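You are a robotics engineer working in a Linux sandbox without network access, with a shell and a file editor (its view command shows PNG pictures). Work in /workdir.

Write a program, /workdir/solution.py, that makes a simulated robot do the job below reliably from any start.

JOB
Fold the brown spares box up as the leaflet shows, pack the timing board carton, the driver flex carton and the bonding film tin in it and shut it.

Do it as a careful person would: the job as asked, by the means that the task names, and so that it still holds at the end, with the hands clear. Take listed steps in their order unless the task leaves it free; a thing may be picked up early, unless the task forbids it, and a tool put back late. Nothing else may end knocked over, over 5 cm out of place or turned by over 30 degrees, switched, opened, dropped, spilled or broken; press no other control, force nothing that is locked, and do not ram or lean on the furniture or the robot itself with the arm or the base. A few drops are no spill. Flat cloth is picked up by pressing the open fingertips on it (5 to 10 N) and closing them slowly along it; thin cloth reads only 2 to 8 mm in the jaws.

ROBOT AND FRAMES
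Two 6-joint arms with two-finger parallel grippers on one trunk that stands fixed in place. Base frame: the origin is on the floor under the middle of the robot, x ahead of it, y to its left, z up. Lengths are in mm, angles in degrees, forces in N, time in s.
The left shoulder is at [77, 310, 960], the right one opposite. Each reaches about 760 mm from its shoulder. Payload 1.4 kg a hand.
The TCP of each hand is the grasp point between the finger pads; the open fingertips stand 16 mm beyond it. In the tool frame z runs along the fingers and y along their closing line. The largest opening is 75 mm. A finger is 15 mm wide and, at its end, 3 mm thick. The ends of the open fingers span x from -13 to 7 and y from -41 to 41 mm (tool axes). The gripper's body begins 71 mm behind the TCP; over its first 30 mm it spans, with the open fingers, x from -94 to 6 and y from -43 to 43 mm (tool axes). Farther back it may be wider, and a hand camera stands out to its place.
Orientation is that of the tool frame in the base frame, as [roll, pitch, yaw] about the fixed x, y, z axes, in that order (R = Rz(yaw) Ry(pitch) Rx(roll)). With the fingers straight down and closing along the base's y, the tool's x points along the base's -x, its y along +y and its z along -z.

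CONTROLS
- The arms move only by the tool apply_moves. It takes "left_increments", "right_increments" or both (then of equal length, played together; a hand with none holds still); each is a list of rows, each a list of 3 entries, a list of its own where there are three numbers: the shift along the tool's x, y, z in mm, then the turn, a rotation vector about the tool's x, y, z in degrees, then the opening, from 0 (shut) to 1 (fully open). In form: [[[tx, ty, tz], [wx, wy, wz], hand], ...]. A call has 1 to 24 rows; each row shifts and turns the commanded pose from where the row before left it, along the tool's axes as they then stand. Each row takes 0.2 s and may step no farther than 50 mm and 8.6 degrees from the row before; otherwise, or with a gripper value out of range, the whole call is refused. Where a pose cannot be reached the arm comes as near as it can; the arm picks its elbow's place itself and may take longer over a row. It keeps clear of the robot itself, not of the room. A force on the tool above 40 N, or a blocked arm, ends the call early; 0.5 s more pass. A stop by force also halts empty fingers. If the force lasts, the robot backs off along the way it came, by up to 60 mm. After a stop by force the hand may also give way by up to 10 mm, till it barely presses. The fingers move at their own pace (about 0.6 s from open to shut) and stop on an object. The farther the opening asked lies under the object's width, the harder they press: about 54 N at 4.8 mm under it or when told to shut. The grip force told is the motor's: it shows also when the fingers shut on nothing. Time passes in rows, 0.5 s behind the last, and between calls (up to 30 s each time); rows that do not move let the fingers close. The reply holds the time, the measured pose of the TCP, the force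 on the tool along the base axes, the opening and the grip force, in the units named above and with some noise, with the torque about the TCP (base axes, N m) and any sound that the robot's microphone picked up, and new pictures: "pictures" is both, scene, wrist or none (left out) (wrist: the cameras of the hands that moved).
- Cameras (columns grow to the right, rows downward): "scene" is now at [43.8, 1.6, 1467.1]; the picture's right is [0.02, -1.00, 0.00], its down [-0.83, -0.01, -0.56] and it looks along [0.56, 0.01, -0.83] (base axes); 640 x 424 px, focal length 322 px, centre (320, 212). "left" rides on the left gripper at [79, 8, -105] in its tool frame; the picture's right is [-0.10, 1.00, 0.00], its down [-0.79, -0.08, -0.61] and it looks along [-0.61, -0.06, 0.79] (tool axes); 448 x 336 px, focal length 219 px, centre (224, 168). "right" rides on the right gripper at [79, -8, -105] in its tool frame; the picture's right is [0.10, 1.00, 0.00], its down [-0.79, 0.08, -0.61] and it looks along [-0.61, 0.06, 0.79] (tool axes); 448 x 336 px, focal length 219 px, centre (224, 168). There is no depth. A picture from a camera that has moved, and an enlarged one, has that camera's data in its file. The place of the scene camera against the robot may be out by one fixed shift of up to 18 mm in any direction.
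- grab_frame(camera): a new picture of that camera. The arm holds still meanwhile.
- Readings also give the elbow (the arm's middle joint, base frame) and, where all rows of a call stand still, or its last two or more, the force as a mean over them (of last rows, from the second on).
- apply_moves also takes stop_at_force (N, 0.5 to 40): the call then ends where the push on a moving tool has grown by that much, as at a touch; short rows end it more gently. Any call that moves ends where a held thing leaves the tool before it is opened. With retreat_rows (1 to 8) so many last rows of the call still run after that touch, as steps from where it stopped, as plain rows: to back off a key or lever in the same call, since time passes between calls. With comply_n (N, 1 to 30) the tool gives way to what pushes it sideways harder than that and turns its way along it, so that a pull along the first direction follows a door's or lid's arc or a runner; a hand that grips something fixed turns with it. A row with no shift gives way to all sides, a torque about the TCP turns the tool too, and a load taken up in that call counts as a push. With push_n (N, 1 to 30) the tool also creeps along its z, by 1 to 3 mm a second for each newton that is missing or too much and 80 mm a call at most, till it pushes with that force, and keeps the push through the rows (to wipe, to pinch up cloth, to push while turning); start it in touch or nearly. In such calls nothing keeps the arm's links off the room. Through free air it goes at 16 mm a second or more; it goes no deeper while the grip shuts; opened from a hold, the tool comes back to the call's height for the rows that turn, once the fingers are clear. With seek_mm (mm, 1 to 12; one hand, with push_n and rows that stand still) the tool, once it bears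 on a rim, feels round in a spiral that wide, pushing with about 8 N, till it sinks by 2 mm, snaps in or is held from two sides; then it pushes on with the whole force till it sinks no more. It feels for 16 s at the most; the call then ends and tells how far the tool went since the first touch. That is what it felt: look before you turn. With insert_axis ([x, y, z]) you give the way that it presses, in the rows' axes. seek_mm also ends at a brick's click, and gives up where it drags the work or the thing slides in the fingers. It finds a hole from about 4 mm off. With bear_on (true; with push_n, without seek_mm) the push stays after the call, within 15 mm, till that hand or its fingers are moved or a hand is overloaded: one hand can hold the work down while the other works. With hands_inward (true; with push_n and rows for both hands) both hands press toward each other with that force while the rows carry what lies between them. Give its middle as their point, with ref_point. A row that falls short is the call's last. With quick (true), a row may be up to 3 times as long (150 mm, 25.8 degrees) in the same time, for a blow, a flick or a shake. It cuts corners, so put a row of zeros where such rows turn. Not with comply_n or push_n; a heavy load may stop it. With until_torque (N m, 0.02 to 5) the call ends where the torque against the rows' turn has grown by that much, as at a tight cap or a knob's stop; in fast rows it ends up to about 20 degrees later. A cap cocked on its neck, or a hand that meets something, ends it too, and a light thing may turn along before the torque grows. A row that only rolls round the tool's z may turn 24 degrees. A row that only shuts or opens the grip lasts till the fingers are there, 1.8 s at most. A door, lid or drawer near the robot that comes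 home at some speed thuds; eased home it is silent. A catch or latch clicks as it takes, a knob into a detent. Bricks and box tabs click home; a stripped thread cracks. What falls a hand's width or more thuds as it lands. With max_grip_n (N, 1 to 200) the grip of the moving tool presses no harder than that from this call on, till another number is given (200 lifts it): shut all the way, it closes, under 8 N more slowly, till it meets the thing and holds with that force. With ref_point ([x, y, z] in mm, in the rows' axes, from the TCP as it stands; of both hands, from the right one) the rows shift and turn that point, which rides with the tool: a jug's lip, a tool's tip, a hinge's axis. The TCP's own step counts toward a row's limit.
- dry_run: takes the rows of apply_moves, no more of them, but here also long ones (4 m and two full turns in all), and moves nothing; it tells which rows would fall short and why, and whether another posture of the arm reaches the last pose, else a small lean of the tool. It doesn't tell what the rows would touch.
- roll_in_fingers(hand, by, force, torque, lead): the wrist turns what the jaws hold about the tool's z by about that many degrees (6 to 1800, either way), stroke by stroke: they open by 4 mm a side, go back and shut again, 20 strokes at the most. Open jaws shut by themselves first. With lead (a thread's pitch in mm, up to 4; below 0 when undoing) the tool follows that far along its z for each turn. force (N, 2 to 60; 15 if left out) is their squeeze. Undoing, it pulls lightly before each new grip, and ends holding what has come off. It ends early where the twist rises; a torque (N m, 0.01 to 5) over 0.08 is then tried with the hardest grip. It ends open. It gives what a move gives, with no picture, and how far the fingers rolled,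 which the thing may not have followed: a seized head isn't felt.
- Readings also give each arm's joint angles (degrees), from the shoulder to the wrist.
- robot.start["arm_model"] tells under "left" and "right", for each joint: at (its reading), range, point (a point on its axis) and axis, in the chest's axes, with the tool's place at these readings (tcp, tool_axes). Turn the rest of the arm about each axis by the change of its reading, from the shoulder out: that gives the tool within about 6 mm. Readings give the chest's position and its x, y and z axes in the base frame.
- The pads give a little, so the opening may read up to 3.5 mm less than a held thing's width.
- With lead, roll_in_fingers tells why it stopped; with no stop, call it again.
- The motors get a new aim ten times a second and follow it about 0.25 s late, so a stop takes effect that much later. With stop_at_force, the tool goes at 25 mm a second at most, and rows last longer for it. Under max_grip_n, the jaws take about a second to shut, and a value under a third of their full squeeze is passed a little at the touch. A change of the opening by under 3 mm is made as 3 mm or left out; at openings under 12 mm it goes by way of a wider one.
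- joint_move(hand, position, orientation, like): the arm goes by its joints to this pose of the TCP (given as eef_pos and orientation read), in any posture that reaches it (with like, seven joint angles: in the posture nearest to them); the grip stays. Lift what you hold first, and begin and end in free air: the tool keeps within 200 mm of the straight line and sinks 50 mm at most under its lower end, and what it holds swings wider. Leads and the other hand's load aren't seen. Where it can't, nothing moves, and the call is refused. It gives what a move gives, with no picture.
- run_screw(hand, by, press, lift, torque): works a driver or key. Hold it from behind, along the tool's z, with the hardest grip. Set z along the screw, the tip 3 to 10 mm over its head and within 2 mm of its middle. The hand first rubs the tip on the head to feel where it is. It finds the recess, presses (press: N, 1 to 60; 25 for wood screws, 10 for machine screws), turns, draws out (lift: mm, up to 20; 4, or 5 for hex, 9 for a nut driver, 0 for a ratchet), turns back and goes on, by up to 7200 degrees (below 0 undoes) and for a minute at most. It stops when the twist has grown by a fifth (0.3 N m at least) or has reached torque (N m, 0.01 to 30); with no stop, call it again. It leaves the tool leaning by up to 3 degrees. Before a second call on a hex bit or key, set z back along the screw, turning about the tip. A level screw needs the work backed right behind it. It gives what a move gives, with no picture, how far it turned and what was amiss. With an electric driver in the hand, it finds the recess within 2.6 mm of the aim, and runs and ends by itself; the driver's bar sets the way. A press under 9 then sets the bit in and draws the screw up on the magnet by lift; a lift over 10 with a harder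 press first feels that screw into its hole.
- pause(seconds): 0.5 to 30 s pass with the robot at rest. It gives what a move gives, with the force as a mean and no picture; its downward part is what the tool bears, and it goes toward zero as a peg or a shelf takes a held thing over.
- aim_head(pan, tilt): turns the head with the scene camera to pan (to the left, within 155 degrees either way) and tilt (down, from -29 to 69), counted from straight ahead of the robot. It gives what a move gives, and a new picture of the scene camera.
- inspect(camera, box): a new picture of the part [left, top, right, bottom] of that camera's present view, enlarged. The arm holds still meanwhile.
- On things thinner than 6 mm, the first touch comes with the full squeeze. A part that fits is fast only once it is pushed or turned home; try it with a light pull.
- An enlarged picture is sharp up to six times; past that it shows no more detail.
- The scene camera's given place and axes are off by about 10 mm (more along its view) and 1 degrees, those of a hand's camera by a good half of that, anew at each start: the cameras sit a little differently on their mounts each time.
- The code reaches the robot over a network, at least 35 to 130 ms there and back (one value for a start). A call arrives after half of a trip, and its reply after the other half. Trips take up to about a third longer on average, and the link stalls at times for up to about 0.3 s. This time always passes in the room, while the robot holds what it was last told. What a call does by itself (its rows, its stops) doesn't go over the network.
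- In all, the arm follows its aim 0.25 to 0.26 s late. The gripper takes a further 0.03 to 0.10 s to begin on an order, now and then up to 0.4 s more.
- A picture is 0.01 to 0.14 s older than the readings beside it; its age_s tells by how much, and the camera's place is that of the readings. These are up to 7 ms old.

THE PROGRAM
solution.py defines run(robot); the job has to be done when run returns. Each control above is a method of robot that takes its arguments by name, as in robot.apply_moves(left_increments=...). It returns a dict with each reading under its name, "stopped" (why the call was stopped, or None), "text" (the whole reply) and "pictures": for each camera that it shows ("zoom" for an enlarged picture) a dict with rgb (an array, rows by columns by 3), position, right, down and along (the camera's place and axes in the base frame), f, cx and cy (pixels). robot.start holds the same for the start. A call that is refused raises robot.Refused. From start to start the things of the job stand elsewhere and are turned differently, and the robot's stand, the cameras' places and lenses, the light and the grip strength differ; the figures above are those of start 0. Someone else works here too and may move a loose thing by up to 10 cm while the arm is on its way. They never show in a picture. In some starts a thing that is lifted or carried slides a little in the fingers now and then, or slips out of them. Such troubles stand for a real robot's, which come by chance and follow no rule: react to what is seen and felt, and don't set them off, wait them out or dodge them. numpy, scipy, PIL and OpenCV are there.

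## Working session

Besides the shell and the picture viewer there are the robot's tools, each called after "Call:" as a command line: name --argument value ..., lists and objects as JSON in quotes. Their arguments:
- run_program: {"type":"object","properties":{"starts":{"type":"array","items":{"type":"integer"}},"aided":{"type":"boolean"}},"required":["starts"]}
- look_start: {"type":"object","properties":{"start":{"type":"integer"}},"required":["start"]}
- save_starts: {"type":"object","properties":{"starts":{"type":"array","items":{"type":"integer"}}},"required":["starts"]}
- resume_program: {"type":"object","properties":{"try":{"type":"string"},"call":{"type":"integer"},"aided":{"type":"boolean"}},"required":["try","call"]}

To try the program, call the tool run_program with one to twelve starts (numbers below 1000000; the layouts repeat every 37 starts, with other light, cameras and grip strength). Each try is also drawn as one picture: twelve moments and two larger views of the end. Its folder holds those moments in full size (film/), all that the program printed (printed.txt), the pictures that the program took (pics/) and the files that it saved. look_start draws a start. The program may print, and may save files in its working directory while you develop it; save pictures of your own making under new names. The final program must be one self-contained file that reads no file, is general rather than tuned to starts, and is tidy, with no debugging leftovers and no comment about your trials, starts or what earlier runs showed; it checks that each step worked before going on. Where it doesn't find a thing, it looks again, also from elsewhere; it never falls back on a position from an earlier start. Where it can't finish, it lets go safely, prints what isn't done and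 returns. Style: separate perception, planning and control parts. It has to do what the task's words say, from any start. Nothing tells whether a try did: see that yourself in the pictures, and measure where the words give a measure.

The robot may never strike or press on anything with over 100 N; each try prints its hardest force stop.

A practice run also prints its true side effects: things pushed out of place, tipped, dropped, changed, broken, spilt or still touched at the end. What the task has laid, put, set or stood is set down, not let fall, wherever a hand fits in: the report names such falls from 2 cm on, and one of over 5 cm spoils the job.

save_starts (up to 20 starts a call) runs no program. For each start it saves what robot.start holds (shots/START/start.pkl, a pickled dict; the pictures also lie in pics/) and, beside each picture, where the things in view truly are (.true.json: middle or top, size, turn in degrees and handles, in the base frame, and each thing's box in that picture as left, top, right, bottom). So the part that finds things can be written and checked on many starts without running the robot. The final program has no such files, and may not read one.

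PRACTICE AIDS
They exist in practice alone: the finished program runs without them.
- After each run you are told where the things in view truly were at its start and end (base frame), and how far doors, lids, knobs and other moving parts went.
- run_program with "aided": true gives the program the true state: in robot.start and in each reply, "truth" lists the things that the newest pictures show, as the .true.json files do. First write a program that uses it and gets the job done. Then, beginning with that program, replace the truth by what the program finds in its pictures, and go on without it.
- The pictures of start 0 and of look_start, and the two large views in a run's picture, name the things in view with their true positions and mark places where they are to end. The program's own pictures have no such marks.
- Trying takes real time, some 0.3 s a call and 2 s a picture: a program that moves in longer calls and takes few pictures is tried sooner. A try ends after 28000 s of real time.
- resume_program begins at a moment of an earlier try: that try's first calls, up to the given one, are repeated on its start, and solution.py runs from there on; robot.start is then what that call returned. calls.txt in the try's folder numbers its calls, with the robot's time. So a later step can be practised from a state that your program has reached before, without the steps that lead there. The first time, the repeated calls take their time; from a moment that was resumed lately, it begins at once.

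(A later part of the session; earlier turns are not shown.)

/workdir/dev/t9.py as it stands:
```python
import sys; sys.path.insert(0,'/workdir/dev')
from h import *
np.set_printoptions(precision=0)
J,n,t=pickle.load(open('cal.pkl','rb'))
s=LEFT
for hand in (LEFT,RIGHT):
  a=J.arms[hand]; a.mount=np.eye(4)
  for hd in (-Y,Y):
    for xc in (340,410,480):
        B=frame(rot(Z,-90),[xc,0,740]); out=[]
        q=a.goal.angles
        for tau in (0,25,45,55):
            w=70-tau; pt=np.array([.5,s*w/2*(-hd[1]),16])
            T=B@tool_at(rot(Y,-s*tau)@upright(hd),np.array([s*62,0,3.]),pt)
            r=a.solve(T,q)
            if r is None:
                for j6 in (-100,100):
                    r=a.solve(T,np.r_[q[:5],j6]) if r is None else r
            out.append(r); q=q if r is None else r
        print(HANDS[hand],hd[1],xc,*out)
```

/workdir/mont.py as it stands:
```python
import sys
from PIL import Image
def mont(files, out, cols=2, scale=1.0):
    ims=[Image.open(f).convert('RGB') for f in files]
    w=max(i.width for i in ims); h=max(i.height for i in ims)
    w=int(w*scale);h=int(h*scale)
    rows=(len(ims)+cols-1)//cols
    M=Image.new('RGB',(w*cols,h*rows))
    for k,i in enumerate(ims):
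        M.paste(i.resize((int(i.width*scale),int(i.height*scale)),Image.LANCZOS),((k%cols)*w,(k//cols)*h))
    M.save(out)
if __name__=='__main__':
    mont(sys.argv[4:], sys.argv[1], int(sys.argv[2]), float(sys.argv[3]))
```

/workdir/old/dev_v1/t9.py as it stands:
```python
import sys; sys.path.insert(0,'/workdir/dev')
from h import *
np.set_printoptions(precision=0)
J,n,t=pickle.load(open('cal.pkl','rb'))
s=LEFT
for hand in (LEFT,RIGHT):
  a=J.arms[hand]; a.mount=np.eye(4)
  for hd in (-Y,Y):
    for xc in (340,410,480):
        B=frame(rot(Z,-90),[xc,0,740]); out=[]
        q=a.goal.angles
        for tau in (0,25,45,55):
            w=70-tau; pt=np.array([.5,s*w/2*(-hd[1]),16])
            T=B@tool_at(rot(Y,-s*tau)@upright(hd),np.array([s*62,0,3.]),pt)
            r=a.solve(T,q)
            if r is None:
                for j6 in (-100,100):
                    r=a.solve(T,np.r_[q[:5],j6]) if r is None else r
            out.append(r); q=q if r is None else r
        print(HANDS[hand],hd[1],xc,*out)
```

```bash
cd /workdir; cat src2/see.py; ls runs/085_start42 | head -50; grep -n "STEP\|LOOK\|rouble\|again" runs/085_start42/log.txt | tail -50 | cut -c1-260
```

```text
from blank import *

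# =============================================================================
# Perception
# =============================================================================

CARD_HUE = -54


def log_colours(rgb):
    """Each pixel's log red/green and log blue/green."""
    logs = np.log(cv2.GaussianBlur(np.float32(rgb), (0, 0), 0.8) + 8)
    return logs[..., ::2] - logs[..., 1:2]


def colour_cast(picture):
    """The colour that grey has for this camera."""
    rgb = np.asarray(picture['rgb'])
    return np.median(log_colours(rgb)[rgb[..., 1] > np.percentile(rgb[..., 1], 30)], axis=0)


def sample(image, pixels, outside=np.nan):
    return ndimage.map_coordinates(image, [pixels[..., 1], pixels[..., 0]], order=1, cval=outside)


class View:
    """A picture with its camera."""

    def __init__(self, picture, cast=0.0):
        self.rgb = np.asarray(picture['rgb'])
        self.focal = picture['f']
        self.centre = np.array([picture['cx'], picture['cy']]) - 0.5
        self.pose = frame(orthonormal(picture['right'], picture['down'], picture['along']), picture['position'])
        self.colours = log_colours(self.rgb) - cast
        self.brown = cv2.GaussianBlur(np.float32(self.rgb[..., 0]) - self.rgb[..., 2], (0, 0), 0.7)
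        self.card = np.float32(self.tint(CARD_HUE, 0.8) > 0.15)
        self.hidden = np.zeros_like(self.card)

    def hide(self, solids, margin):
        """Marks what these convex solids, given by their corners, may cover."""
        mask = filled(self.card.shape, [self.project(corners) for corners in solids])
        self.hidden = cv2.dilate(mask, np.ones((2 * margin + 1,) * 2))

    def tint(self, hue, strictness=1.2):
        """How strongly each pixel has this hue."""
        along, across = self.colours @ direction(hue), self.colours @ direction(hue + 90)
        return np.float32(along - strictness * np.abs(across))

    def project(self, points, camera=None):
        seen = apply(inverse(self.pose if camera is None else camera), points)
        return self.centre + self.focal * seen[..., :2] / np.maximum(seen[..., 2:], 1)

    def plan(self, image, xs, ys, height, outside=0.0):
        """The image as seen from straight above, on a level plane."""
        x, y = np.meshgrid(xs, ys, indexing='ij')
        pixels = np.float32(self.project(np.stack([x, y, np.full_like(x, height)], -1)))
        return cv2.remap(image, pixels[..., 0], pixels[..., 1], cv2.INTER_LINEAR, borderValue=outside)

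    def behind(self, points, height):
        """The places of a level plane that these points hide."""
        eye = self.pose[:3, 3]
        return eye + (points - eye) * (height - eye[2]) / (points[:, 2:] - eye[2])

    def silhouette(self, box, folds):
        return filled(self.rgb.shape[:2], [self.project(corners) for corners in panel_corners(box, folds)])


def filled(shape, point_sets):
    """A mask with the convex hulls of the point sets, given as columns and rows."""
    mask = np.zeros(shape, np.uint8)
    for points in point_sets:
        cv2.fillConvexPoly(mask, cv2.convexHull(np.int32(np.round(points * 16))), 1, shift=4)
    return np.float32(mask)


def search_box(view, guess, folds, distance, most_turn):
    """The box's pose, within this distance and turn of the guess, that covers the most of the card's colour."""
    cell, reach, height = 5.0, 380.0, guess[2, 3]
    xs, ys = np.arange(-200, 1100, cell), np.arange(-900, 900, cell)
    card = view.plan((view.card - 0.3) * (1 - view.hidden), xs, ys, height)
    size = int(2 * reach / cell) + 1
    too_far = np.hypot(xs[:1 - size, None] + reach - guess[0, 3], ys[:1 - size] + reach - guess[1, 3]) > distance
    best = (-np.inf, guess)
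    for turn in range(-most_turn, most_turn + 1, 3):
        pose = guess @ frame(rot(Z, turn))
        shadows = [view.behind(corners, height) - pose[:3, 3] for corners in panel_corners(pose, folds)]
        shape = filled((size, size), [(shadow[:, 1::-1] + reach) / cell for shadow in shadows])
        cover = np.where(too_far, -np.inf, cv2.matchTemplate(card, shape, cv2.TM_CCORR))
        row, column = np.unravel_index(cover.argmax(), cover.shape)
        if cover.max() > best[0]:
            best = (cover.max(), frame(pose[:3, :3], [xs[row] + reach, ys[column] + reach, height]))
    return best[1]


def search_folds(view, box, folds, free):
    """The angles of the free creases with which the box covers the most of the card's colour."""
    gain = (view.card - 0.5) * (1 - view.hidden)
    degree = 0.3 * (view.focal / length(box[:3, 3] - view.pose[:3, 3])) ** 2

    def merit(trial):
        return (view.silhouette(box, trial) * gain).sum() - degree * sum(abs(trial[name] - folds[name]) for name in free)

    best = folds
    if 'back' in free and 'lid' in free:
        best = max([best] + [{**best, 'back': back, 'lid': lid} for back, lid in product(range(0, 91, 10), repeat=2)],
                   key=merit)
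    for name in free:
        angles = np.arange(best[name] % 6 - 18, 125 if name == 'flap' else 102, 6)
        best = max(({**best, name: angle} for angle in angles), key=merit)
    return best


def across(pixels, further):
    """Unit vectors square to the ways from some pixels to others."""
    ways = further - pixels
    return np.c_[ways[:, 1], -ways[:, 0]] / (np.linalg.norm(ways, axis=1)[:, None] + 1e-9)


def card_ends(view, pixels, normals, reach):
    """Where the card ends in the picture, within reach of each pixel along its normal; and which ends were found."""
    offsets = np.arange(-reach - 1, reach + 1.01, 0.5)
    profiles = sample(view.brown, pixels[:, None] + offsets[None, :, None] * normals[:, None])
    drops = np.nan_to_num(profiles[:, :-4] - profiles[:, 4:])
    peak = np.clip(drops.argmax(1), 1, drops.shape[1] - 2)
    before, at, after = (drops[np.arange(len(peak)), peak + k] for k in (-1, 0, 1))
    fine = np.clip(0.5 * (before - after) / np.minimum(before - 2 * at + after, -1e-6), -1, 1)
    ends = pixels + (offsets[peak + 2] + 0.5 * fine)[:, None] * normals
    found = np.isfinite(profiles).all(1) & (at > 8) & (at >= before) & (at >= after)
    return ends, found & (sample(view.hidden, ends, 1) < 0.1)


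def fit_ends(pixels_for, ends, normals, damping, reach):
    """The change that brings a model's pixels onto the card's ends, its information matrix, and how many then fit."""
    def misses(change):
        return ((pixels_for(change) - ends) * normals).sum(1)

    change = np.zeros(len(damping))
    for turn in range(8):
        miss = misses(change)
        if turn % 4 == 0:
            slopes = np.array([(misses(change + step) - miss) / 1e-3 for step in np.eye(len(change)) * 1e-3]).T
        weights = 1 / (1 + (miss / max(0.3, 0.5 * reach * 0.7 ** turn)) ** 2) ** 2
        information = slopes.T @ (slopes * weights[:, None]) + np.diag(damping) * (0.001 if reach < 7 else 0.03)
        change -= np.linalg.solve(information, slopes.T @ (weights * miss))
    return change, information, np.abs(misses(change))


def locate_camera(view, box, reaches=(30, 20, 12, 8, 5, 3, 2, 2)):
    """The true pose of the camera from the flat blank in its picture, its covariance, and how many points fit."""
    camera = inverse(box) @ view.pose
    for reach in reaches:
        pixels = view.project(RIM, camera)
        normals = across(pixels, view.project(RIM + RIM_TANGENTS, camera))
        normals *= np.sign((normals * (view.project(RIM + RIM_NORMALS, camera) - pixels)).sum(1))[:, None]
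        ends, found = card_ends(view, pixels, normals, reach)
        found &= ~(RIM_SLITS & (reach > 3))
        if found.sum() < 15:
            return view.pose, None, 0
        twist, information, misses = fit_ends(lambda change: view.project(RIM[found], camera @ nudge(change)),
                                              ends[found], normals[found], [1, 1, 1, 9, 9, 9], reach)
        camera = camera @ nudge(twist)
    return box @ camera, np.linalg.inv(information), int((misses < 1).sum())


def fit_box(view, box, folds, free, reaches):
    """The box's pose and the free creases' angles that fit its outline to the picture; and the share that fits."""
    def changed(change):
        return box @ level(*change[:2], 0, change[2]), {**folds, **{
            name: folds[name] + angle for name, angle in zip(free, change[3:])}}

    for reach in reaches:
        mask = view.silhouette(box, folds)
        pixels = view.project(panel_edges(box, folds))
        normals = across(pixels, view.project(panel_edges(box, folds, 1.0)))
        normals *= np.where(sample(mask, pixels + 4 * normals, 1) < 0.5, 1, -1)[:, None]
        outer = (sample(mask, pixels + 1.4 * normals, 1) < 0.5) & (sample(mask, pixels + 6 * normals, 1) < 0.5)
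        outer &= sample(view.hidden, pixels, 1) < 0.1
        ends, found = card_ends(view, pixels, normals, reach)
        found &= outer
        if found.sum() < 15:
            return box, folds, 0.0
        change, _, misses = fit_ends(lambda change: view.project(panel_edges(*changed(change))[found]),
                                     ends[found], normals[found], [1, 1, 4] + [300] * len(free), reach)
        box, folds = changed(change)
    return box, folds, float((misses < 2.5).sum() / outer.sum())


def locate_box(view, box, folds, free):
    """As fit_box, from a rough pose and with no good guess of the free creases' angles."""
    box, folds, _ = fit_box(view, box, search_folds(view, box, folds, free), (), (16, 12, 8, 5))
    return fit_box(view, box, search_folds(view, box, folds, free), free, (8, 5, 3, 2, 2))


def item_candidates(view, item, table, edge, count=4):
    """The places beyond the table's near edge where the picture has the most of the item's colour."""
    xs, ys = np.arange(edge + 10, 720, 4), np.arange(-560.0, 560, 4)
    tint = np.maximum(view.plan(view.tint(item.hue), xs, ys, table + Item.HEIGHT / 2), 0) ** 2
    blobs = ndimage.gaussian_filter(tint, 4) - ndimage.gaussian_filter(tint, 12)
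    rows, columns = np.nonzero(blobs == ndimage.maximum_filter(blobs, 21))
    order = np.argsort(-blobs[rows, columns])[:count]
    return [np.array([xs[rows[k]], ys[columns[k]], table]) for k in order]


def locate_item(view, item, near):
    """The pose of the item, if the picture shows it near this place and at its height."""
    around = filled(view.card.shape, [view.project(near + item.points * [1, 1, 0] * (1 + 45 / item.size.min()) @ turn)
                                      for turn in (rot(Z, yaw) for yaw in range(0, 180, 20))])
    labels, count = ndimage.label(ndimage.binary_opening(view.tint(item.hue) > 0.22))
    sizes = np.bincount(labels[around > 0], minlength=count + 1)[1:]
    if not sizes.any():
        return None
    rows, columns = np.nonzero(np.r_[False, sizes > 0.1 * sizes.max()][labels])
    ways = direction(np.arange(0, 360, 7.5))
    extents = (np.c_[columns, rows] @ ways).max(0)
    scale = view.focal / length(near - view.pose[:3, 3])

    def misses(place):
        """The top is sure to show its colour. The sides may lie in shadow or be hidden, so they count for less."""
        reaches = view.project(apply(level(*place[:2], near[2], place[2]), item.points)) @ ways
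        whole, top = ((part.max(0) - extents) / scale - place[3] for part in (reaches, reaches[len(reaches) // 2:]))
        return np.r_[np.minimum(whole, 0.2 * whole) + np.maximum(top, 0), 3 * place[3]]

    fits = [least_squares(misses, [*near[:2], yaw, 0], loss='soft_l1', max_nfev=30)
            for yaw in ([0] if item.round else [0, 45, 90, 135])]
    fit = min(fits, key=lambda each: each.cost)
    return level(*fit.x[:2], near[2], fit.x[2]) if np.sqrt(np.mean(fit.fun ** 2)) < 6 else None


class Room:
    """The free part of the table: between its near edge and the foot of the leaflet."""

    def __init__(self, view, table):
        xs, ys = np.arange(150.0, 1000, 4), np.arange(-400.0, 400, 4)
        white = view.plan(np.log(np.float32(view.rgb.min(2)) + 8), xs, ys, table)
        bare = (view.plan(view.card + view.hidden, xs, ys, table, 1) < 0.3) & ((xs > 350) & (xs < 600))[:, None]
        white -= np.median(white[bare])
        gap = (np.percentile(white, 60, axis=1) < -0.5) & (xs < 350)
        self.edge = xs[gap].max(initial=xs[0]) + 8
        paper = (white > 0.55 * np.percentile(white[xs > 600], 92)) & (xs > 540)[:, None]
        paper &= view.plan(view.hidden, xs, ys, table, 1) < 0.1
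        labels, _ = ndimage.label(ndimage.binary_closing(ndimage.binary_opening(paper), iterations=2))
        rows, columns = np.nonzero(labels == 1 + np.bincount(labels.ravel(), minlength=2)[1:].argmax())
        if len(rows) < 400:
            raise Trouble('the leaflet is not to be seen')
        sheet = filled(paper.shape, [np.c_[columns, rows]])
        labels, count = ndimage.label(ndimage.binary_opening(sheet * view.plan(view.card, xs, ys, table) > 0.3))
        self.drawings = [cuboid(xs, ys, (table,))[labels.ravel() == k + 1] for k in range(count)]    # brown like the box
        sheet[-1] = 1
        self.leaflet = np.c_[ndimage.minimum_filter1d(xs[sheet.argmax(0)], 15), ys]

    def short_of_leaflet(self, points):
        """How far each of these points lies in front of the leaflet."""
        return np.interp(points[..., 1], self.leaflet[:, 1], self.leaflet[:, 0]) - points[..., 0]
calls.txt
film
film.png
fit_007.jpg
fit_007.pkl
fit_034.jpg
fit_034.pkl
fit_061.jpg
fit_061.pkl
fit_085.jpg
fit_085.pkl
fit_093.jpg
fit_093.pkl
fit_102.jpg
fit_102.pkl
fit_123.jpg
fit_123.pkl
fit_144.jpg
fit_144.pkl
fit_166.jpg
fit_166.pkl
fit_192.jpg
fit_192.pkl
fit_217.jpg
fit_217.pkl
fit_234.jpg
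fit_234.pkl
fit_242.jpg
fit_242.pkl
fit_300.jpg
fit_300.pkl
fit_314.jpg
fit_314.pkl
fit_325.jpg
fit_325.pkl
fit_352.jpg
fit_352.pkl
fit_356.jpg
fit_356.pkl
fit_377.jpg
fit_377.pkl
fit_396.jpg
fit_396.pkl
fit_417.jpg
fit_417.pkl
fit_440.jpg
fit_440.pkl
fit_457.jpg
fit_457.pkl
fit_467.jpg
4:  LOOK 7 find_blank:111 share 0.95 [-12.  -5.] -0.2
5:STEP 0 find the box call 7 t=5 (351,27,-99) 
21:  LOOK 34 calibrate:127 share 0.95 [-12.1  -5. ] -0.3
23:STEP 1 calibrate the left a call 34 t=49 (351,27,-99) 
39:  LOOK 61 calibrate:127 share 0.96 [-12.1  -5. ] -0.3
41:STEP 2 calibrate the right  call 61 t=92 (351,27,-99) 
42:STEP 3 find the free part o call 61 t=92 (351,27,-99) 
65:  LOOK 85 make_way:518 share 0.96 [-2.4 -0.8] -0.2
71:  LOOK 93 draw_into_place:149 share 1.00 [-2.1 -1.4] -0.2
78:  LOOK 102 draw_into_place:149 share 1.00 [-2.2 -1.3] 0.6
79:STEP 4 calibrate the right  call 102 t=153 (371,4,-91) 
98:  LOOK 123 fold_side:192 share 1.00 [-1.9 -1.5] 0.4 Ls 70/69
99:STEP 5 fold the left side u call 123 t=189 (372,8,-91) Ls=69
118:  LOOK 144 fold_side:192 share 1.00 [-2.6 -1.6] 0.6 Rs 69/69
119:STEP 6 fold the right side  call 144 t=225 (373,5,-91) Rs=69 Ls=69
139:  LOOK 166 set_sides:241 share 0.92 [-2.5 -0.8] 0.1 Ls 89/89 Rs 88/88
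140:STEP 7 set the sides uprigh call 166 t=259 (373,4,-91) Rfe=-11 Rs=88 Lfe=-16 Ls=89 Rbe=-11 Lbe=-16
164:  LOOK 192 fold_ears:261 share 0.94 [-1.7 -1.2] 0.5
165:STEP 8 fold the right ears  call 192 t=343 (373,3,-92) Rfe=86 Rs=88 Lfe=-16 Ls=89 Rbe=88 Lbe=-16
188:  LOOK 217 fold_ears:261 share 1.00 [-2.  -1.2] 0.7
189:STEP 9 fold the left ears i call 217 t=425 (373,5,-92) Rfe=86 Rs=88 Lfe=87 Ls=89 Rbe=88 Lbe=87
204:  LOOK 234 carry:83 share 0.94 [-1.5 -2.6] 0.3
211:  LOOK 242 raise_front:339 share 0.93 [-1.3 -0.2] 0.6 front 63/64
268:  LOOK 300 fold_front:308 share 0.99 [-0.7 -0.9] -0.2 front 90/89
269:STEP 10 roll the front wall call 300 t=526 (419,-39,-29) front=89 top=87 inner=92 Rfe=90 Rs=89 Lfe=90 Ls=90 Rbe=88 Lbe=86
281:  LOOK 314 carry:83 share 1.00 [-0.7 -0.7] 0.4
291:  LOOK 325 raise_back:436 share 0.89 [-0.8 -1.2] 0.3 back 45/44
317:  LOOK 352 carry:83 share 0.98 [-0.7 -0.7] 0.4
320:  LOOK 356 fold_lid:408 share 1.00 [-0.3 -1.6] 0.5 back 30/30 flap 54/51 Rw 92/90 Lw 98/90
321:STEP 11 fold the back wall a call 356 t=664 (420,-20,-56) front=89 top=86 inner=93 Rfe=90 Rs=89 Lfe=90 Ls=90 Rbe=90 back=30 Lbe=87 Rw=90 Lw=90 flap=51
341:  LOOK 377 pack:529 share 1.00 [-0.3 -1.6] 0.5
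343:STEP 12 pack the timing boar call 378 t=696 (420,-20,-56) front=89 top=86 inner=93 Rfe=90 Rs=89 Lfe=90 Ls=90 Rbe=90 back=30 Lbe=87 Rw=90 Lw=90 flap=51
360:  LOOK 396 attempt:720 share 1.00 [-0.3 -1.6] 0.5
380:  LOOK 417 pack:529 share 1.00 [-0.3 -1.6] 0.5
382:STEP 13 pack the driver flex call 418 t=748 (420,-20,-56) front=89 top=86 inner=93 Rfe=90 Rs=89 Lfe=90 Ls=90 Rbe=90 back=30 Lbe=87 Rw=90 Lw=90 flap=51
403:  LOOK 440 pack:529 share 1.00 [-0.3 -1.6] 0.5
405:STEP 14 pack the bonding fil call 441 t=777 (420,-20,-56) front=89 top=86 inner=93 Rfe=90 Rs=89 Lfe=90 Ls=90 Rbe=90 back=30 Lbe=87 Rw=90 Lw=90 flap=51
419:  LOOK 457 carry:83 share 0.98 [-0.6 -1.5] 0.1 back 27/29 lid 2/-0 flap 50/51
428:  LOOK 467 tuck_flap:649 share 0.98 [-0.9 -1.1] -0.0 lid 62/61 flap 50/51
449:  LOOK 489 shut_box:612 share 0.85 [-0.4  0.6] -0.0 back 90/87 lid 101/93 flap 34/85
450:  LOOK 491 attempt:720 share 0.85 [-0.4  0.6] -0.0 back 90/87 lid 102/93 flap 34/85
459:  LOOK 502 shut_box:612 share 0.85 [-0.5  0.6] -0.0 back 90/87 lid 101/93 flap 34/85
460:  LOOK 504 attempt:720 share 0.85 [-0.4  0.6] -0.0 back 90/87 lid 101/93 flap 34/85
469:  LOOK 515 shut_box:612 share 0.85 [-0.5  0.6] -0.0 back 90/87 lid 101/93 flap 35/85
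470:  LOOK 517 attempt:720 share 0.85 [-0.5  0.6] -0.0 back 90/87 lid 102/93 flap 33/85
479:  LOOK 528 shut_box:612 share 0.84 [-0.4  0.6] -0.0 back 90/87 lid 101/93 flap 35/85
480:STEP 15 shut the box FAILED call 528 t=931 (420,-65,0) front=89 top=91 inner=89 Rfe=90 Rs=89 Lfe=90 Ls=89 Rbe=89 back=87 Lbe=89 Rw=90 Lw=90 lid=93 flap=85
```

```bash
cd /workdir; grep -h "shut_box:612" runs/08[2-5]_start*/log.txt | cut -c1-160; python3 mont.py tmp/a.png 2 1 runs/085_start42/fit_489.jpg runs/085_start42/fit_467.jpg; cat dev2/t9.py; ls runs/085_start42/film
```

```text
463 shut_box:612 t=864 (422,-72,0) |r [-162 -375 205] miss[-2 -4 1] F[-1 -0 -1] w0.0
  LOOK 465 shut_box:612 share 0.89 [-2.3  4.4] -0.1 back 90/87 lid 90/96 flap 60/82
471 shut_box:612 t=837 (432,-74,-2) |r [-155 -381 205] miss[1 -3 1] F[-2 1 -2] w0.0
  LOOK 473 shut_box:612 share 0.87 [-10.2   7.8] 0.6 back 90/87 lid 93/93 flap 54/85
514 shut_box:612 t=898 (425,-66,-2) |r [-156 -380 210] miss[1 -3 6] F[-1 0 -1] w0.0
  LOOK 516 shut_box:612 share 0.95 [-3.1  5.3] 0.7 back 87/87 lid 95/96 flap 88/82
498 shut_box:612 t=905 (420,-75,-1) |r [-161 -378 206] miss[0 -5 2] F[-2 1 -0] w0.0
  LOOK 500 shut_box:612 share 0.96 [0.2 7.9] 0.8 back 89/87 lid 94/96 flap 53/82
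484 shut_box:612 t=888 (417,-70,-1) |r [-155 -376 204] miss[-2 -4 0] F[-2 1 0] w0.0
  LOOK 486 shut_box:612 share 0.94 [-3.2  1.4] 0.3 back 88/87 lid 92/96 flap 88/82
487 shut_box:612 t=856 (420,-65,0) |r [-160 -377 203] miss[0 -1 -1] F[-1 1 -1] w0.0
  LOOK 489 shut_box:612 share 0.85 [-0.4  0.6] -0.0 back 90/87 lid 101/93 flap 34/85
500 shut_box:612 t=881 (420,-65,0) |r [-162 -379 204] miss[-2 -3 0] F[-1 1 -1] w0.0
  LOOK 502 shut_box:612 share 0.85 [-0.5  0.6] -0.0 back 90/87 lid 101/93 flap 34/85
513 shut_box:612 t=906 (420,-65,0) |r [-159 -376 204] miss[1 -0 -0] F[-1 1 -1] w0.0
  LOOK 515 shut_box:612 share 0.85 [-0.5  0.6] -0.0 back 90/87 lid 101/93 flap 35/85
526 shut_box:612 t=931 (420,-65,0) |r [-160 -376 205] miss[-0 -1 1] F[-1 1 0] w0.0
  LOOK 528 shut_box:612 share 0.84 [-0.4  0.6] -0.0 back 90/87 lid 101/93 flap 35/85
460 shut_box:612 t=844 (411,-68,0) |r [-164 -382 206] miss[-1 -4 2] F[-2 0 0] w0.0
  LOOK 462 shut_box:612 share 0.87 [8.9 7.9] 0.4 back 91/87 lid 89/96 flap 59/82
496 shut_box:612 t=932 (408,-75,-2) |r [-149 -377 204] miss[2 -0 0] F[-0 -0 -1] w0.0
  LOOK 498 shut_box:612 share 0.74 [11.   7.5] 0.8 back 90/87 lid 93/96 flap 54/82
import sys,pickle,glob; sys.path.insert(0,'/workdir/src2'); sys.dont_write_bytecode=True
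from job import *
np.set_printoptions(precision=1,suppress=True,linewidth=200)
def load(f):
    rgb,pose,focal,centre,hidden,cast,box,folds,free,true=pickle.load(open(f,'rb'))
    v=View(dict(rgb=rgb,f=focal,cx=centre[0]+.5,cy=centre[1]+.5,right=pose[:3,0],down=pose[:3,1],along=pose[:3,2],position=pose[:3,3]),cast); v.hidden=np.float32(hidden)
    return v,box,folds,free,true
if __name__=='__main__':
  for f in sys.argv[1:]:
    v,box,folds,free,true=load(f); free=('back','lid','flap')
    b,F,s=locate_box(v,box,folds,free); print(f,'%.2f'%s,[(n,round(F[n]),round(true[n])) for n in free])
00_0s.png
01_57s.png
02_153s.png
03_244s.png
04_370s.png
05_508s.png
06_602s.png
07_783s.png
08_856s.png
09_881s.png
10_907s.png
11_932s.png
```

View /workdir/tmp/a.png

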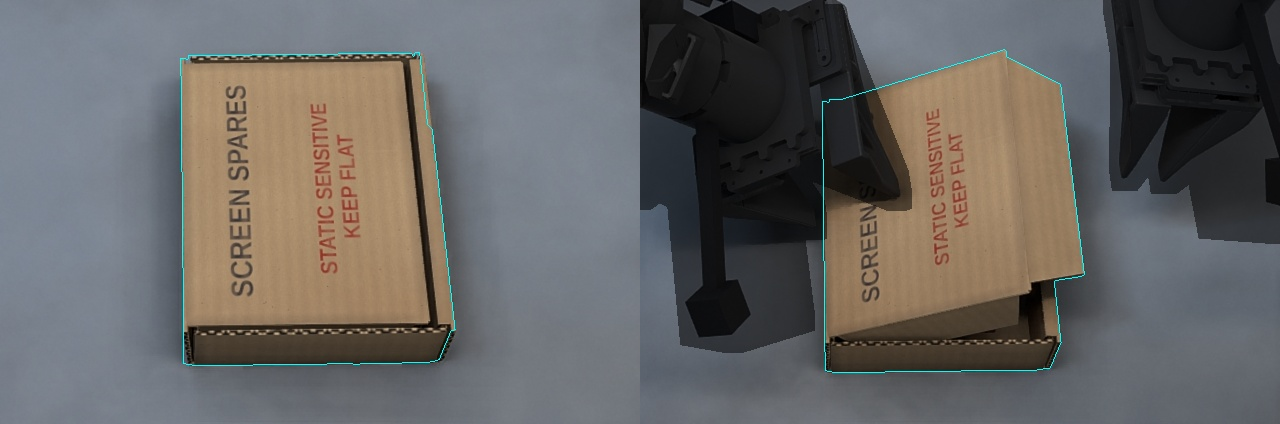

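```bash
cd /workdir; cat src2/ctl.py
```

```text
from see import *

# =============================================================================
# Control
# =============================================================================

HANDS = {LEFT: 'left', RIGHT: 'right'}
JOINTS = [0, 1, 3, 4, 5, 6]                                 # the readings that belong to driven joints
LAG = np.array([0.22, 0.95, 0.45, 0.5, 0.57, 0.42])          # how far friction holds each joint back
STIFFNESS = np.radians([80, 80, 80, 10, 10, 10]) * 1000     # of the motors, N mm per degree
FLEX = np.array([0.06, 0.05, 0.1, 0.4, 0.4, 0.4]) / 1000    # beyond the motors, degrees per N mm
PLAY = np.array([0.15, 0.0, 0.0, 0.05, 0.05, 0.05])         # of the gears, to either side
TIP = np.array([0.5, 0.0, 16.0])                            # between the ends of the fingers, in the tool frame
FULL_OPENING = 75.0
FINGER = np.vstack([cuboid((-5.5, 6.5), (0, 3), (16,)), cuboid((-80, 6.5), (0, 26), (-71,))])
PALM = np.vstack([cuboid((-94, 6), (-45, 45), (-71, -101)), cuboid((-84, -4), (-40, 40), (-190,))])
CAMERA_ARM = cuboid((0, 95), (-24, 24), (-90, -125))
NO_PUSH = np.zeros(3)
TRUNK_CORNER = np.array([159.0, 859.0])                     # x and z of the upper front edge of the robot's stand
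# The balls that the robot keeps off its stand: their centres in the tool frame, their radii, and which finger they ride on.
BALL_CENTRES = np.array([[81, 0, -127]] + 2 * [[-71, 0, -80], [-19, 0, -45], [-2, 0, 0]], float)
BALL_RADII = np.array([30] + 2 * [48, 40, 24])
BALL_FINGERS = np.array([0, 1, 1, 1, -1, -1, -1])


def joint_angles(reply, hand):
    return np.array(reply[hand + '_joint angles'])[JOINTS]


def told_pose(reply, hand):
    rotation = Rotation.from_euler('xyz', reply[hand + '_orientation'], degrees=True).as_matrix()
    return frame(rotation, reply[hand + '_eef_pos'])


class Chain:
    """The kinematics of an arm as its controller has them."""

    def __init__(self, start, hand):
        model = start['arm_model'][hand]
        chest = Z * round(start['chest position'][2])
        self.zero = np.array(model['at'])[JOINTS]
        self.low, self.high = np.array(model['range'])[JOINTS].T
        self.points = np.array(model['point'])[JOINTS] + chest
        self.axes = np.array(model['axis'])[JOINTS]
        self.tool = frame(orthonormal(*model['tool_axes']), model['tcp'] + chest)

    def links(self, angles):
        """The tool's pose, and a point and the axis of each joint."""
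        pose, points, axes = np.eye(4), [], []
        for point, axis, angle in zip(self.points, self.axes, angles - self.zero):
            points.append(apply(pose, point))
            axes.append(pose[:3, :3] @ axis)
            pose = pose @ turn_about(point, axis, angle)
        return pose @ self.tool, np.array(points), np.array(axes)

    def pose(self, angles):
        return self.links(angles)[0]

    def solve(self, target, angles):
        """The joint angles near the given ones that reach the target, or None."""
        scale = np.array([1, 1, 1, 3, 3, 3.0])
        for _ in range(60):
            pose, points, axes = self.links(angles)
            error = np.r_[target[:3, 3] - pose[:3, 3], rotvec(target[:3, :3] @ pose[:3, :3].T)] * scale
            if np.abs(error).max() < 0.02:
                return angles
            slopes = np.vstack([np.radians(np.cross(axes, pose[:3, 3] - points).T), axes.T]) * scale[:, None]
            change = np.linalg.solve(slopes.T @ slopes + 0.01 * np.eye(6), slopes.T @ error)
            angles = np.clip(angles + change * min(1, 20 / np.abs(change).max()), self.low, self.high)
        return None

    def trunk_margin(self, angles, opening):
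        centres = apply(self.pose(angles), BALL_CENTRES + np.outer(BALL_FINGERS, Y * opening / 2))
        return (np.linalg.norm(np.maximum(centres[:, ::2] - TRUNK_CORNER, 0), axis=1) - BALL_RADII).min()

    def joint_margin(self, angles):
        return min(*(angles - self.low), *(self.high - angles), angles[2] - 30)

    def torques(self, angles, point, force):
        """The joint torques with which this point of the tool pushes with this force."""
        pose, points, axes = self.links(angles)
        return np.cross(axes, apply(pose, point) - points) @ force

    def weight_torques(self, angles):
        """The joint torques that carry the arm's own weight."""
        pose, points, axes = self.links(angles)
        middles = (points[1:4] + points[2:5]) / 2
        centres = [*middles, apply(pose, [-44, 0, -150]), apply(pose, [-35, 0, -90])]
        torques = np.zeros(6)
        for link, (centre, weight) in enumerate(zip(centres, (13.7, 9.8, 4.4, 3.9, 6.9)), 2):
            torques[:link] += weight * np.cross(axes[:link], centre - points[:link])[:, 2]
        return torques


class Step:
    """What an arm is to do at one moment. What is left out stays as it was."""

    def __init__(self, pose=None, opening=None, push=None, point=None, angles=None):
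        self.pose = pose            # of the tool
        self.opening = opening      # of the fingers
        self.push = push            # the force with which the tool is to push
        self.point = point          # the point of the tool that pushes
        self.angles = angles        # of the joints, worked out from the pose

    def towards(self, other, part, angles):
        """The step that lies this part of the way to another one."""
        def blend(mine, its):
            return mine if its is None else mine + (np.asarray(its, float) - mine) * part
        return Step(None, blend(self.opening, other.opening), blend(self.push, other.push),
                    blend(self.point, other.point), angles)


class Arm:
    """One soft arm: where it truly is, and the command that brings it to a pose with a push."""

    def __init__(self, start, hand):
        self.hand = hand
        self.chain = Chain(start, hand)
        self.camera = inverse(told_pose(start, hand)) @ View(start['pictures'][hand]).pose
        self.offsets = np.zeros(6)          # true joint angles less their readings
        self.mount = np.eye(4)              # true place of the arm's foot against its told one
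        self.lens = np.eye(4)               # true place of the hand camera against its told one
        self.sightings = 0                  # from how many these errors are known
        self.read(start)
        self.goal = Step(opening=self.width, point=TIP)
        self.forget_command()

    def read(self, reply):
        """Takes the joint angles from the told pose, which is given more finely than they are."""
        coarse = joint_angles(reply, self.hand)
        fine = self.chain.solve(told_pose(reply, self.hand), coarse)
        self.width = reply[self.hand + '_grip_width']
        self.reading = coarse if fine is None or np.abs(fine - coarse).max() > 0.3 else fine

    def forget_command(self):
        """Takes the present readings as the command, as the robot does after a stop."""
        self.command = self.reading.copy()
        self.lead = np.zeros(6)             # against the friction
        self.trim = np.zeros(6)             # against the error that was left
        self.goal = Step(None, self.goal.opening, NO_PUSH, self.goal.point, self.angles)

    def slack(self, angles, strain):
        """How far the links lie beyond the readings when the command leads these by the strain."""
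        friction = np.clip(strain, -LAG, LAG)
        torques = self.chain.weight_torques(angles) + STIFFNESS * (strain - friction)
        return self.offsets - FLEX * torques - PLAY * friction / LAG

    @property
    def angles(self):
        return self.reading + self.slack(self.reading, self.command - self.reading)

    @property
    def pose(self):
        return self.pose_at(self.angles)

    @property
    def aim(self):
        return self.pose_at(self.goal.angles)

    @property
    def miss(self):
        """How far the pushing point is from its goal."""
        return apply(self.pose, self.goal.point) - apply(self.aim, self.goal.point)

    def pose_at(self, angles):
        return self.mount @ self.chain.pose(angles)

    def fingers(self):
        """The corners of each finger."""
        return [apply(self.pose, (FINGER + Y * self.width / 2) * [1, way, 1]) for way in (1, -1)]

    def solids(self):
        """The corners of convex solids that enclose the arm and the hand."""
        joints = apply(self.mount, self.chain.links(self.angles)[1])[:, None] + cuboid(*[(-45, 45)] * 3)
        links = [np.vstack(pair) for pair in zip(joints[1:], joints[2:])]
        return links + [apply(self.pose, PALM), apply(self.pose, CAMERA_ARM)] + self.fingers()

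    def solve(self, pose, near, opening=0.0):
        angles = self.chain.solve(inverse(self.mount) @ pose, near)
        return angles if angles is not None and self.chain.trunk_margin(angles - self.offsets, opening) > 0 else None

    def line(self, steps, stride=20.0, turn=5.0, rise=4.0, last=None, least=1):
        """A path along straight lines through the steps, by at most this stride, turn and rise of force a row."""
        path = [last or self.goal]
        for step in steps:
            first = path[-1]
            start = self.pose_at(first.angles)
            end = start if step.pose is None else step.pose
            count = max(least, steps_between(start, end, stride, turn))
            if step.push is not None:
                count = max(count, int(np.ceil(length(step.push - first.push) / rise)))
            for k in range(1, count + 1):
                row = first.towards(step, k / count, None)
                row.angles = self.solve(between(start, end, k / count), path[-1].angles, row.opening)
                if row.angles is None:
                    raise Trouble(f'the {self.hand} hand cannot reach {end[:3, 3].round()}')
                path.append(row)
        return path[1:]

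    def rest_of(self, path):
        """The part of a path that lies ahead."""
        return path[np.argmin([length(step.angles - self.angles) for step in path]):]

    def command_for(self, step):
        """The command for the next step: it leads by the friction and by the push."""
        change = step.angles - self.goal.angles
        self.lead = np.clip(self.lead + 6 * change, -LAG, LAG)
        self.trim *= 0.97 ** np.abs(change).max()
        self.goal = step
        strain = self.lead + self.trim + self.chain.torques(step.angles, step.point, step.push) / STIFFNESS
        command = step.angles - self.slack(step.angles, strain) + strain
        return np.clip(command, self.chain.low + 0.1, self.chain.high - 0.1)

    def correct(self):
        """Changes lead and trim so that the joints make up what they still lack."""
        lack = self.goal.angles - self.angles
        pose, points, axes = self.chain.links(self.angles)
        levers = np.linalg.norm(np.cross(axes, apply(pose, self.goal.point) - points), axis=1)
        lacking = np.abs(np.radians(lack)) * levers > 0.5
        sliding = np.sign(lack) * self.lead > 0.5 * LAG
        self.trim += np.where(lacking & sliding, 0.8 * lack, 0)
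        self.trim[lacking & ~sliding] = 0
        self.lead = np.where(lacking & ~sliding, np.sign(lack) * LAG * 0.7, self.lead)

    def push_lacking(self, axes):
        """The further push, along these axes, that would bring the pushing point to its goal."""
        levers = np.array([self.chain.torques(self.goal.angles, self.goal.point, axis) for axis in axes])
        compliance = np.radians(levers / STIFFNESS) @ levers.T
        return -np.linalg.solve(compliance, axes @ self.miss) @ axes

    def rows_needed(self, command):
        return steps_between(self.chain.pose(self.command), self.chain.pose(command), 44, 7.6)

    def rows(self, command, count):
        """That many rows of apply_moves, which lead to the command."""
        poses = [self.chain.pose(self.command + (command - self.command) * k / count) for k in range(count + 1)]
        self.command = command
        twists = [twist_of(inverse(first) @ last) for first, last in zip(poses, poses[1:])]
        opening = float(np.clip(self.goal.opening / FULL_OPENING, 0, 1))
        return [[twist[:3].tolist(), twist[3:].tolist(), opening] for twist in twists]

    def calibrate(self, sightings):
        """Fits the arm's errors to sightings (reading, command, true pose of the camera, its covariance)."""
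        spread = np.r_[[3.0] * 6, 6, 6, 6, 0.7, 0.7, 0.7, 15, 15, 15, 1, 1, 2]
        self.offsets = np.zeros(6)
        angles = [reading + self.slack(reading, command - reading) for reading, command, *_ in sightings]
        noise = np.diag([0.3, 0.3, 0.3, 0.1, 0.1, 0.1]) ** 2
        whiteners = [np.linalg.inv(np.linalg.cholesky(covariance + noise)) for *_, covariance in sightings]

        def mount(errors):
            return shift(self.chain.points[0]) @ nudge(errors[12:]) @ shift(-self.chain.points[0])

        def misses(errors):
            foot, lens = mount(errors), self.camera @ nudge(errors[6:12])
            twists = [whitener @ twist_of(inverse(seen) @ foot @ self.chain.pose(q + errors[:6]) @ lens)
                      for q, whitener, (_, _, seen, _) in zip(angles, whiteners, sightings)]
            return np.r_[np.ravel(twists), errors / spread]

        errors = least_squares(misses, np.zeros(18), x_scale=spread, max_nfev=6).x
        fit = least_squares(misses, errors, x_scale=spread, loss='soft_l1', f_scale=2, max_nfev=10)
        self.offsets, self.lens, self.mount = fit.x[:6], nudge(fit.x[6:12]), mount(fit.x)
        self.goal.angles = self.angles
        return float(np.median(np.abs(fit.fun[:-18])))


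class Rig:
    """Both arms and the cameras."""

    def __init__(self, robot):
        self.robot = robot
        self.arms = {side: Arm(robot.start, hand) for side, hand in HANDS.items()}
        self.casts = {camera: colour_cast(picture) for camera, picture in robot.start['pictures'].items()}
        self.head = None                    # the latest wide view of the scene camera
        self.head_error = np.eye(4)         # true pose of that camera against its told one
        self.ignored = []                   # sets of points that mark what is of no concern in its views
        self.clock = robot.start['clock']
        self.clicks = 0

    def note(self, reply):
        self.clock = reply['clock']
        self.clicks += (reply.get('heard') or '').count('click')
        for arm in self.arms.values():
            arm.read(reply)
        return reply

    def synchronise(self, side):
        """Makes the robot's command and the one kept here the same, by a move to a stated pose."""
        arm = self.arms[side]
        pose = arm.chain.pose(arm.command)
        orientation = Rotation.from_matrix(pose[:3, :3]).as_euler('xyz', degrees=True)
        try:
            self.note(self.robot.joint_move(hand=arm.hand, position=pose[:3, 3].tolist(), orientation=orientation.tolist(),
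                                            like=np.insert(arm.command, 2, 0).tolist()))
        except self.robot.Refused:
            arm.forget_command()

    def play(self, paths, **options):
        """Runs the arms together along their paths, given by side."""
        rows = {self.arms[side]: [] for side in paths}
        held = {arm: arm.width for arm in rows if arm.goal.opening == 0 and arm.width > 1.5}
        for k in range(max(map(len, paths.values()))):
            commands = {arm: arm.command_for(path[min(k, len(path) - 1)]) for arm, path in zip(rows, paths.values())}
            count = max(arm.rows_needed(command) for arm, command in commands.items())
            for arm, command in commands.items():
                rows[arm] += arm.rows(command, count)
        for first in range(0, max(map(len, rows.values())), 24):
            increments = {arm.hand + '_increments': each[first:first + 24] for arm, each in rows.items()}
            try:
                reply = self.note(self.robot.apply_moves(**increments, **options))
                hitch = reply['stopped'] or ('out of reach' if 'out of reach' in reply['text'] else None)
            except self.robot.Refused as refusal:
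                hitch = str(refusal)
            if hitch:
                rest = {side: arm.rest_of(paths.get(side, [arm.goal])) for side, arm in self.arms.items()}
                for side in SIDES:
                    self.arms[side].forget_command()
                for side in SIDES:
                    self.synchronise(side)
                if any(arm.width < width / 2 for arm, width in held.items()):
                    raise Trouble('a thing has slipped out of the fingers')
                if 'left the tool' not in hitch:
                    raise Trouble(f'a move was cut short ({hitch})')
                return self.play(rest)      # only a panel has slid from between fingers that were guiding it

    def move(self, side, *steps, stride=20.0, turn=5.0, **options):
        self.play({side: self.arms[side].line(steps, stride, turn)}, **options)

    def move_both(self, steps, stride=20.0, turn=5.0, **options):
        """Moves the hands through their steps, given by side, so that they reach each step together."""
        paths = {side: [self.arms[side].goal] for side in steps}
        for together in zip(*steps.values()):
            count = max(len(self.arms[side].line([step], stride, turn, last=paths[side][-1]))
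                        for side, step in zip(steps, together))
            for side, step in zip(steps, together):
                paths[side] += self.arms[side].line([step], last=paths[side][-1], least=count)
        self.play({side: path[1:] for side, path in paths.items()}, **options)

    def steer(self, side, *steps, axes=np.eye(3), stride=6.0, most=7.0):
        """Follows the steps against an uncertain resistance, mending the push along these axes after each short move."""
        arm, extra = self.arms[side], np.zeros(3)
        for row in arm.line(steps, stride):
            row.push = row.push + extra
            self.play({side: [row]})
            extra = extra + 0.7 * arm.push_lacking(np.array(axes))
            extra *= most / max(length(extra), most)

    def settle(self, *sides, within=1.2):
        """Corrects the commands till the hands, in free air, are at their goals; a little less strictly each time."""
        for allowance in np.linspace(0, 1.6, 8):
            astray = [side for side in sides if length(self.arms[side].miss) > within + allowance]
            if not astray:
                return
            for side in astray:
                self.arms[side].correct()
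            self.play({side: [self.arms[side].goal] for side in astray})

    def grip(self, side, force, thickness, what):
        """Shuts the fingers with this force and checks that something of this thickness is between them."""
        self.move(side, Step(opening=0), max_grip_n=force)
        if abs(self.arms[side].width - thickness) > 4:
            self.move(side, Step(), Step())
        self.check_grip(side, thickness, what)

    def check_grip(self, side, thickness, what):
        if not max(1.0, thickness - 6) < self.arms[side].width < thickness + 6:
            raise Trouble(f'the {HANDS[side]} hand does not hold {what}')

    def wait(self, seconds):
        self.note(self.robot.pause(seconds=seconds))

    def turn_head(self, pan, tilt):
        self.note(self.robot.aim_head(pan=pan, tilt=tilt))

    def picture(self, camera):
        return View(self.robot.grab_frame(camera=camera)['pictures'][camera], self.casts[camera])

    def hand_view(self, side):
        """A picture of this hand's camera, with the camera's true pose."""
        arm = self.arms[side]
        view = self.picture(arm.hand)
        view.pose = arm.pose @ arm.camera @ arm.lens
        view.hide(arm.fingers(), 12)
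        return view

    def from_head(self, view, pose):
        view.pose = pose
        view.hide([solid for arm in self.arms.values() for solid in arm.solids()] + self.ignored, round(view.focal / 120))
        return view

    def scene_view(self):
        view = self.picture('scene')
        self.head = self.from_head(view, self.head_error @ view.pose)
        return self.head

    def close_view(self, points, margin):
        """An enlarged picture of the scene camera that shows these points with a margin in mm."""
        pixels = self.head.project(points[:, None] + cuboid((-margin, margin), (-margin, margin), (0,))).reshape(-1, 2)
        size = np.array(self.head.rgb.shape[1::-1], float)
        half = size / 2 * min(1.0, (np.ptp(pixels, axis=0) / size).max())
        middle = np.clip((pixels.min(0) + pixels.max(0)) / 2, half, size - half)
        box = [int(round(edge)) for edge in (*(middle - half), *(middle + half))]
        picture = self.robot.inspect(camera='scene', box=box)['pictures']['zoom']
        return self.from_head(View(picture, self.casts['scene']), self.head.pose)

    def shift_world(self, correction):
        """Moves the frame in which all places are given."""
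        self.head_error = correction @ self.head_error
        self.head.pose = correction @ self.head.pose
        for arm in self.arms.values():
            arm.mount = correction @ arm.mount
```

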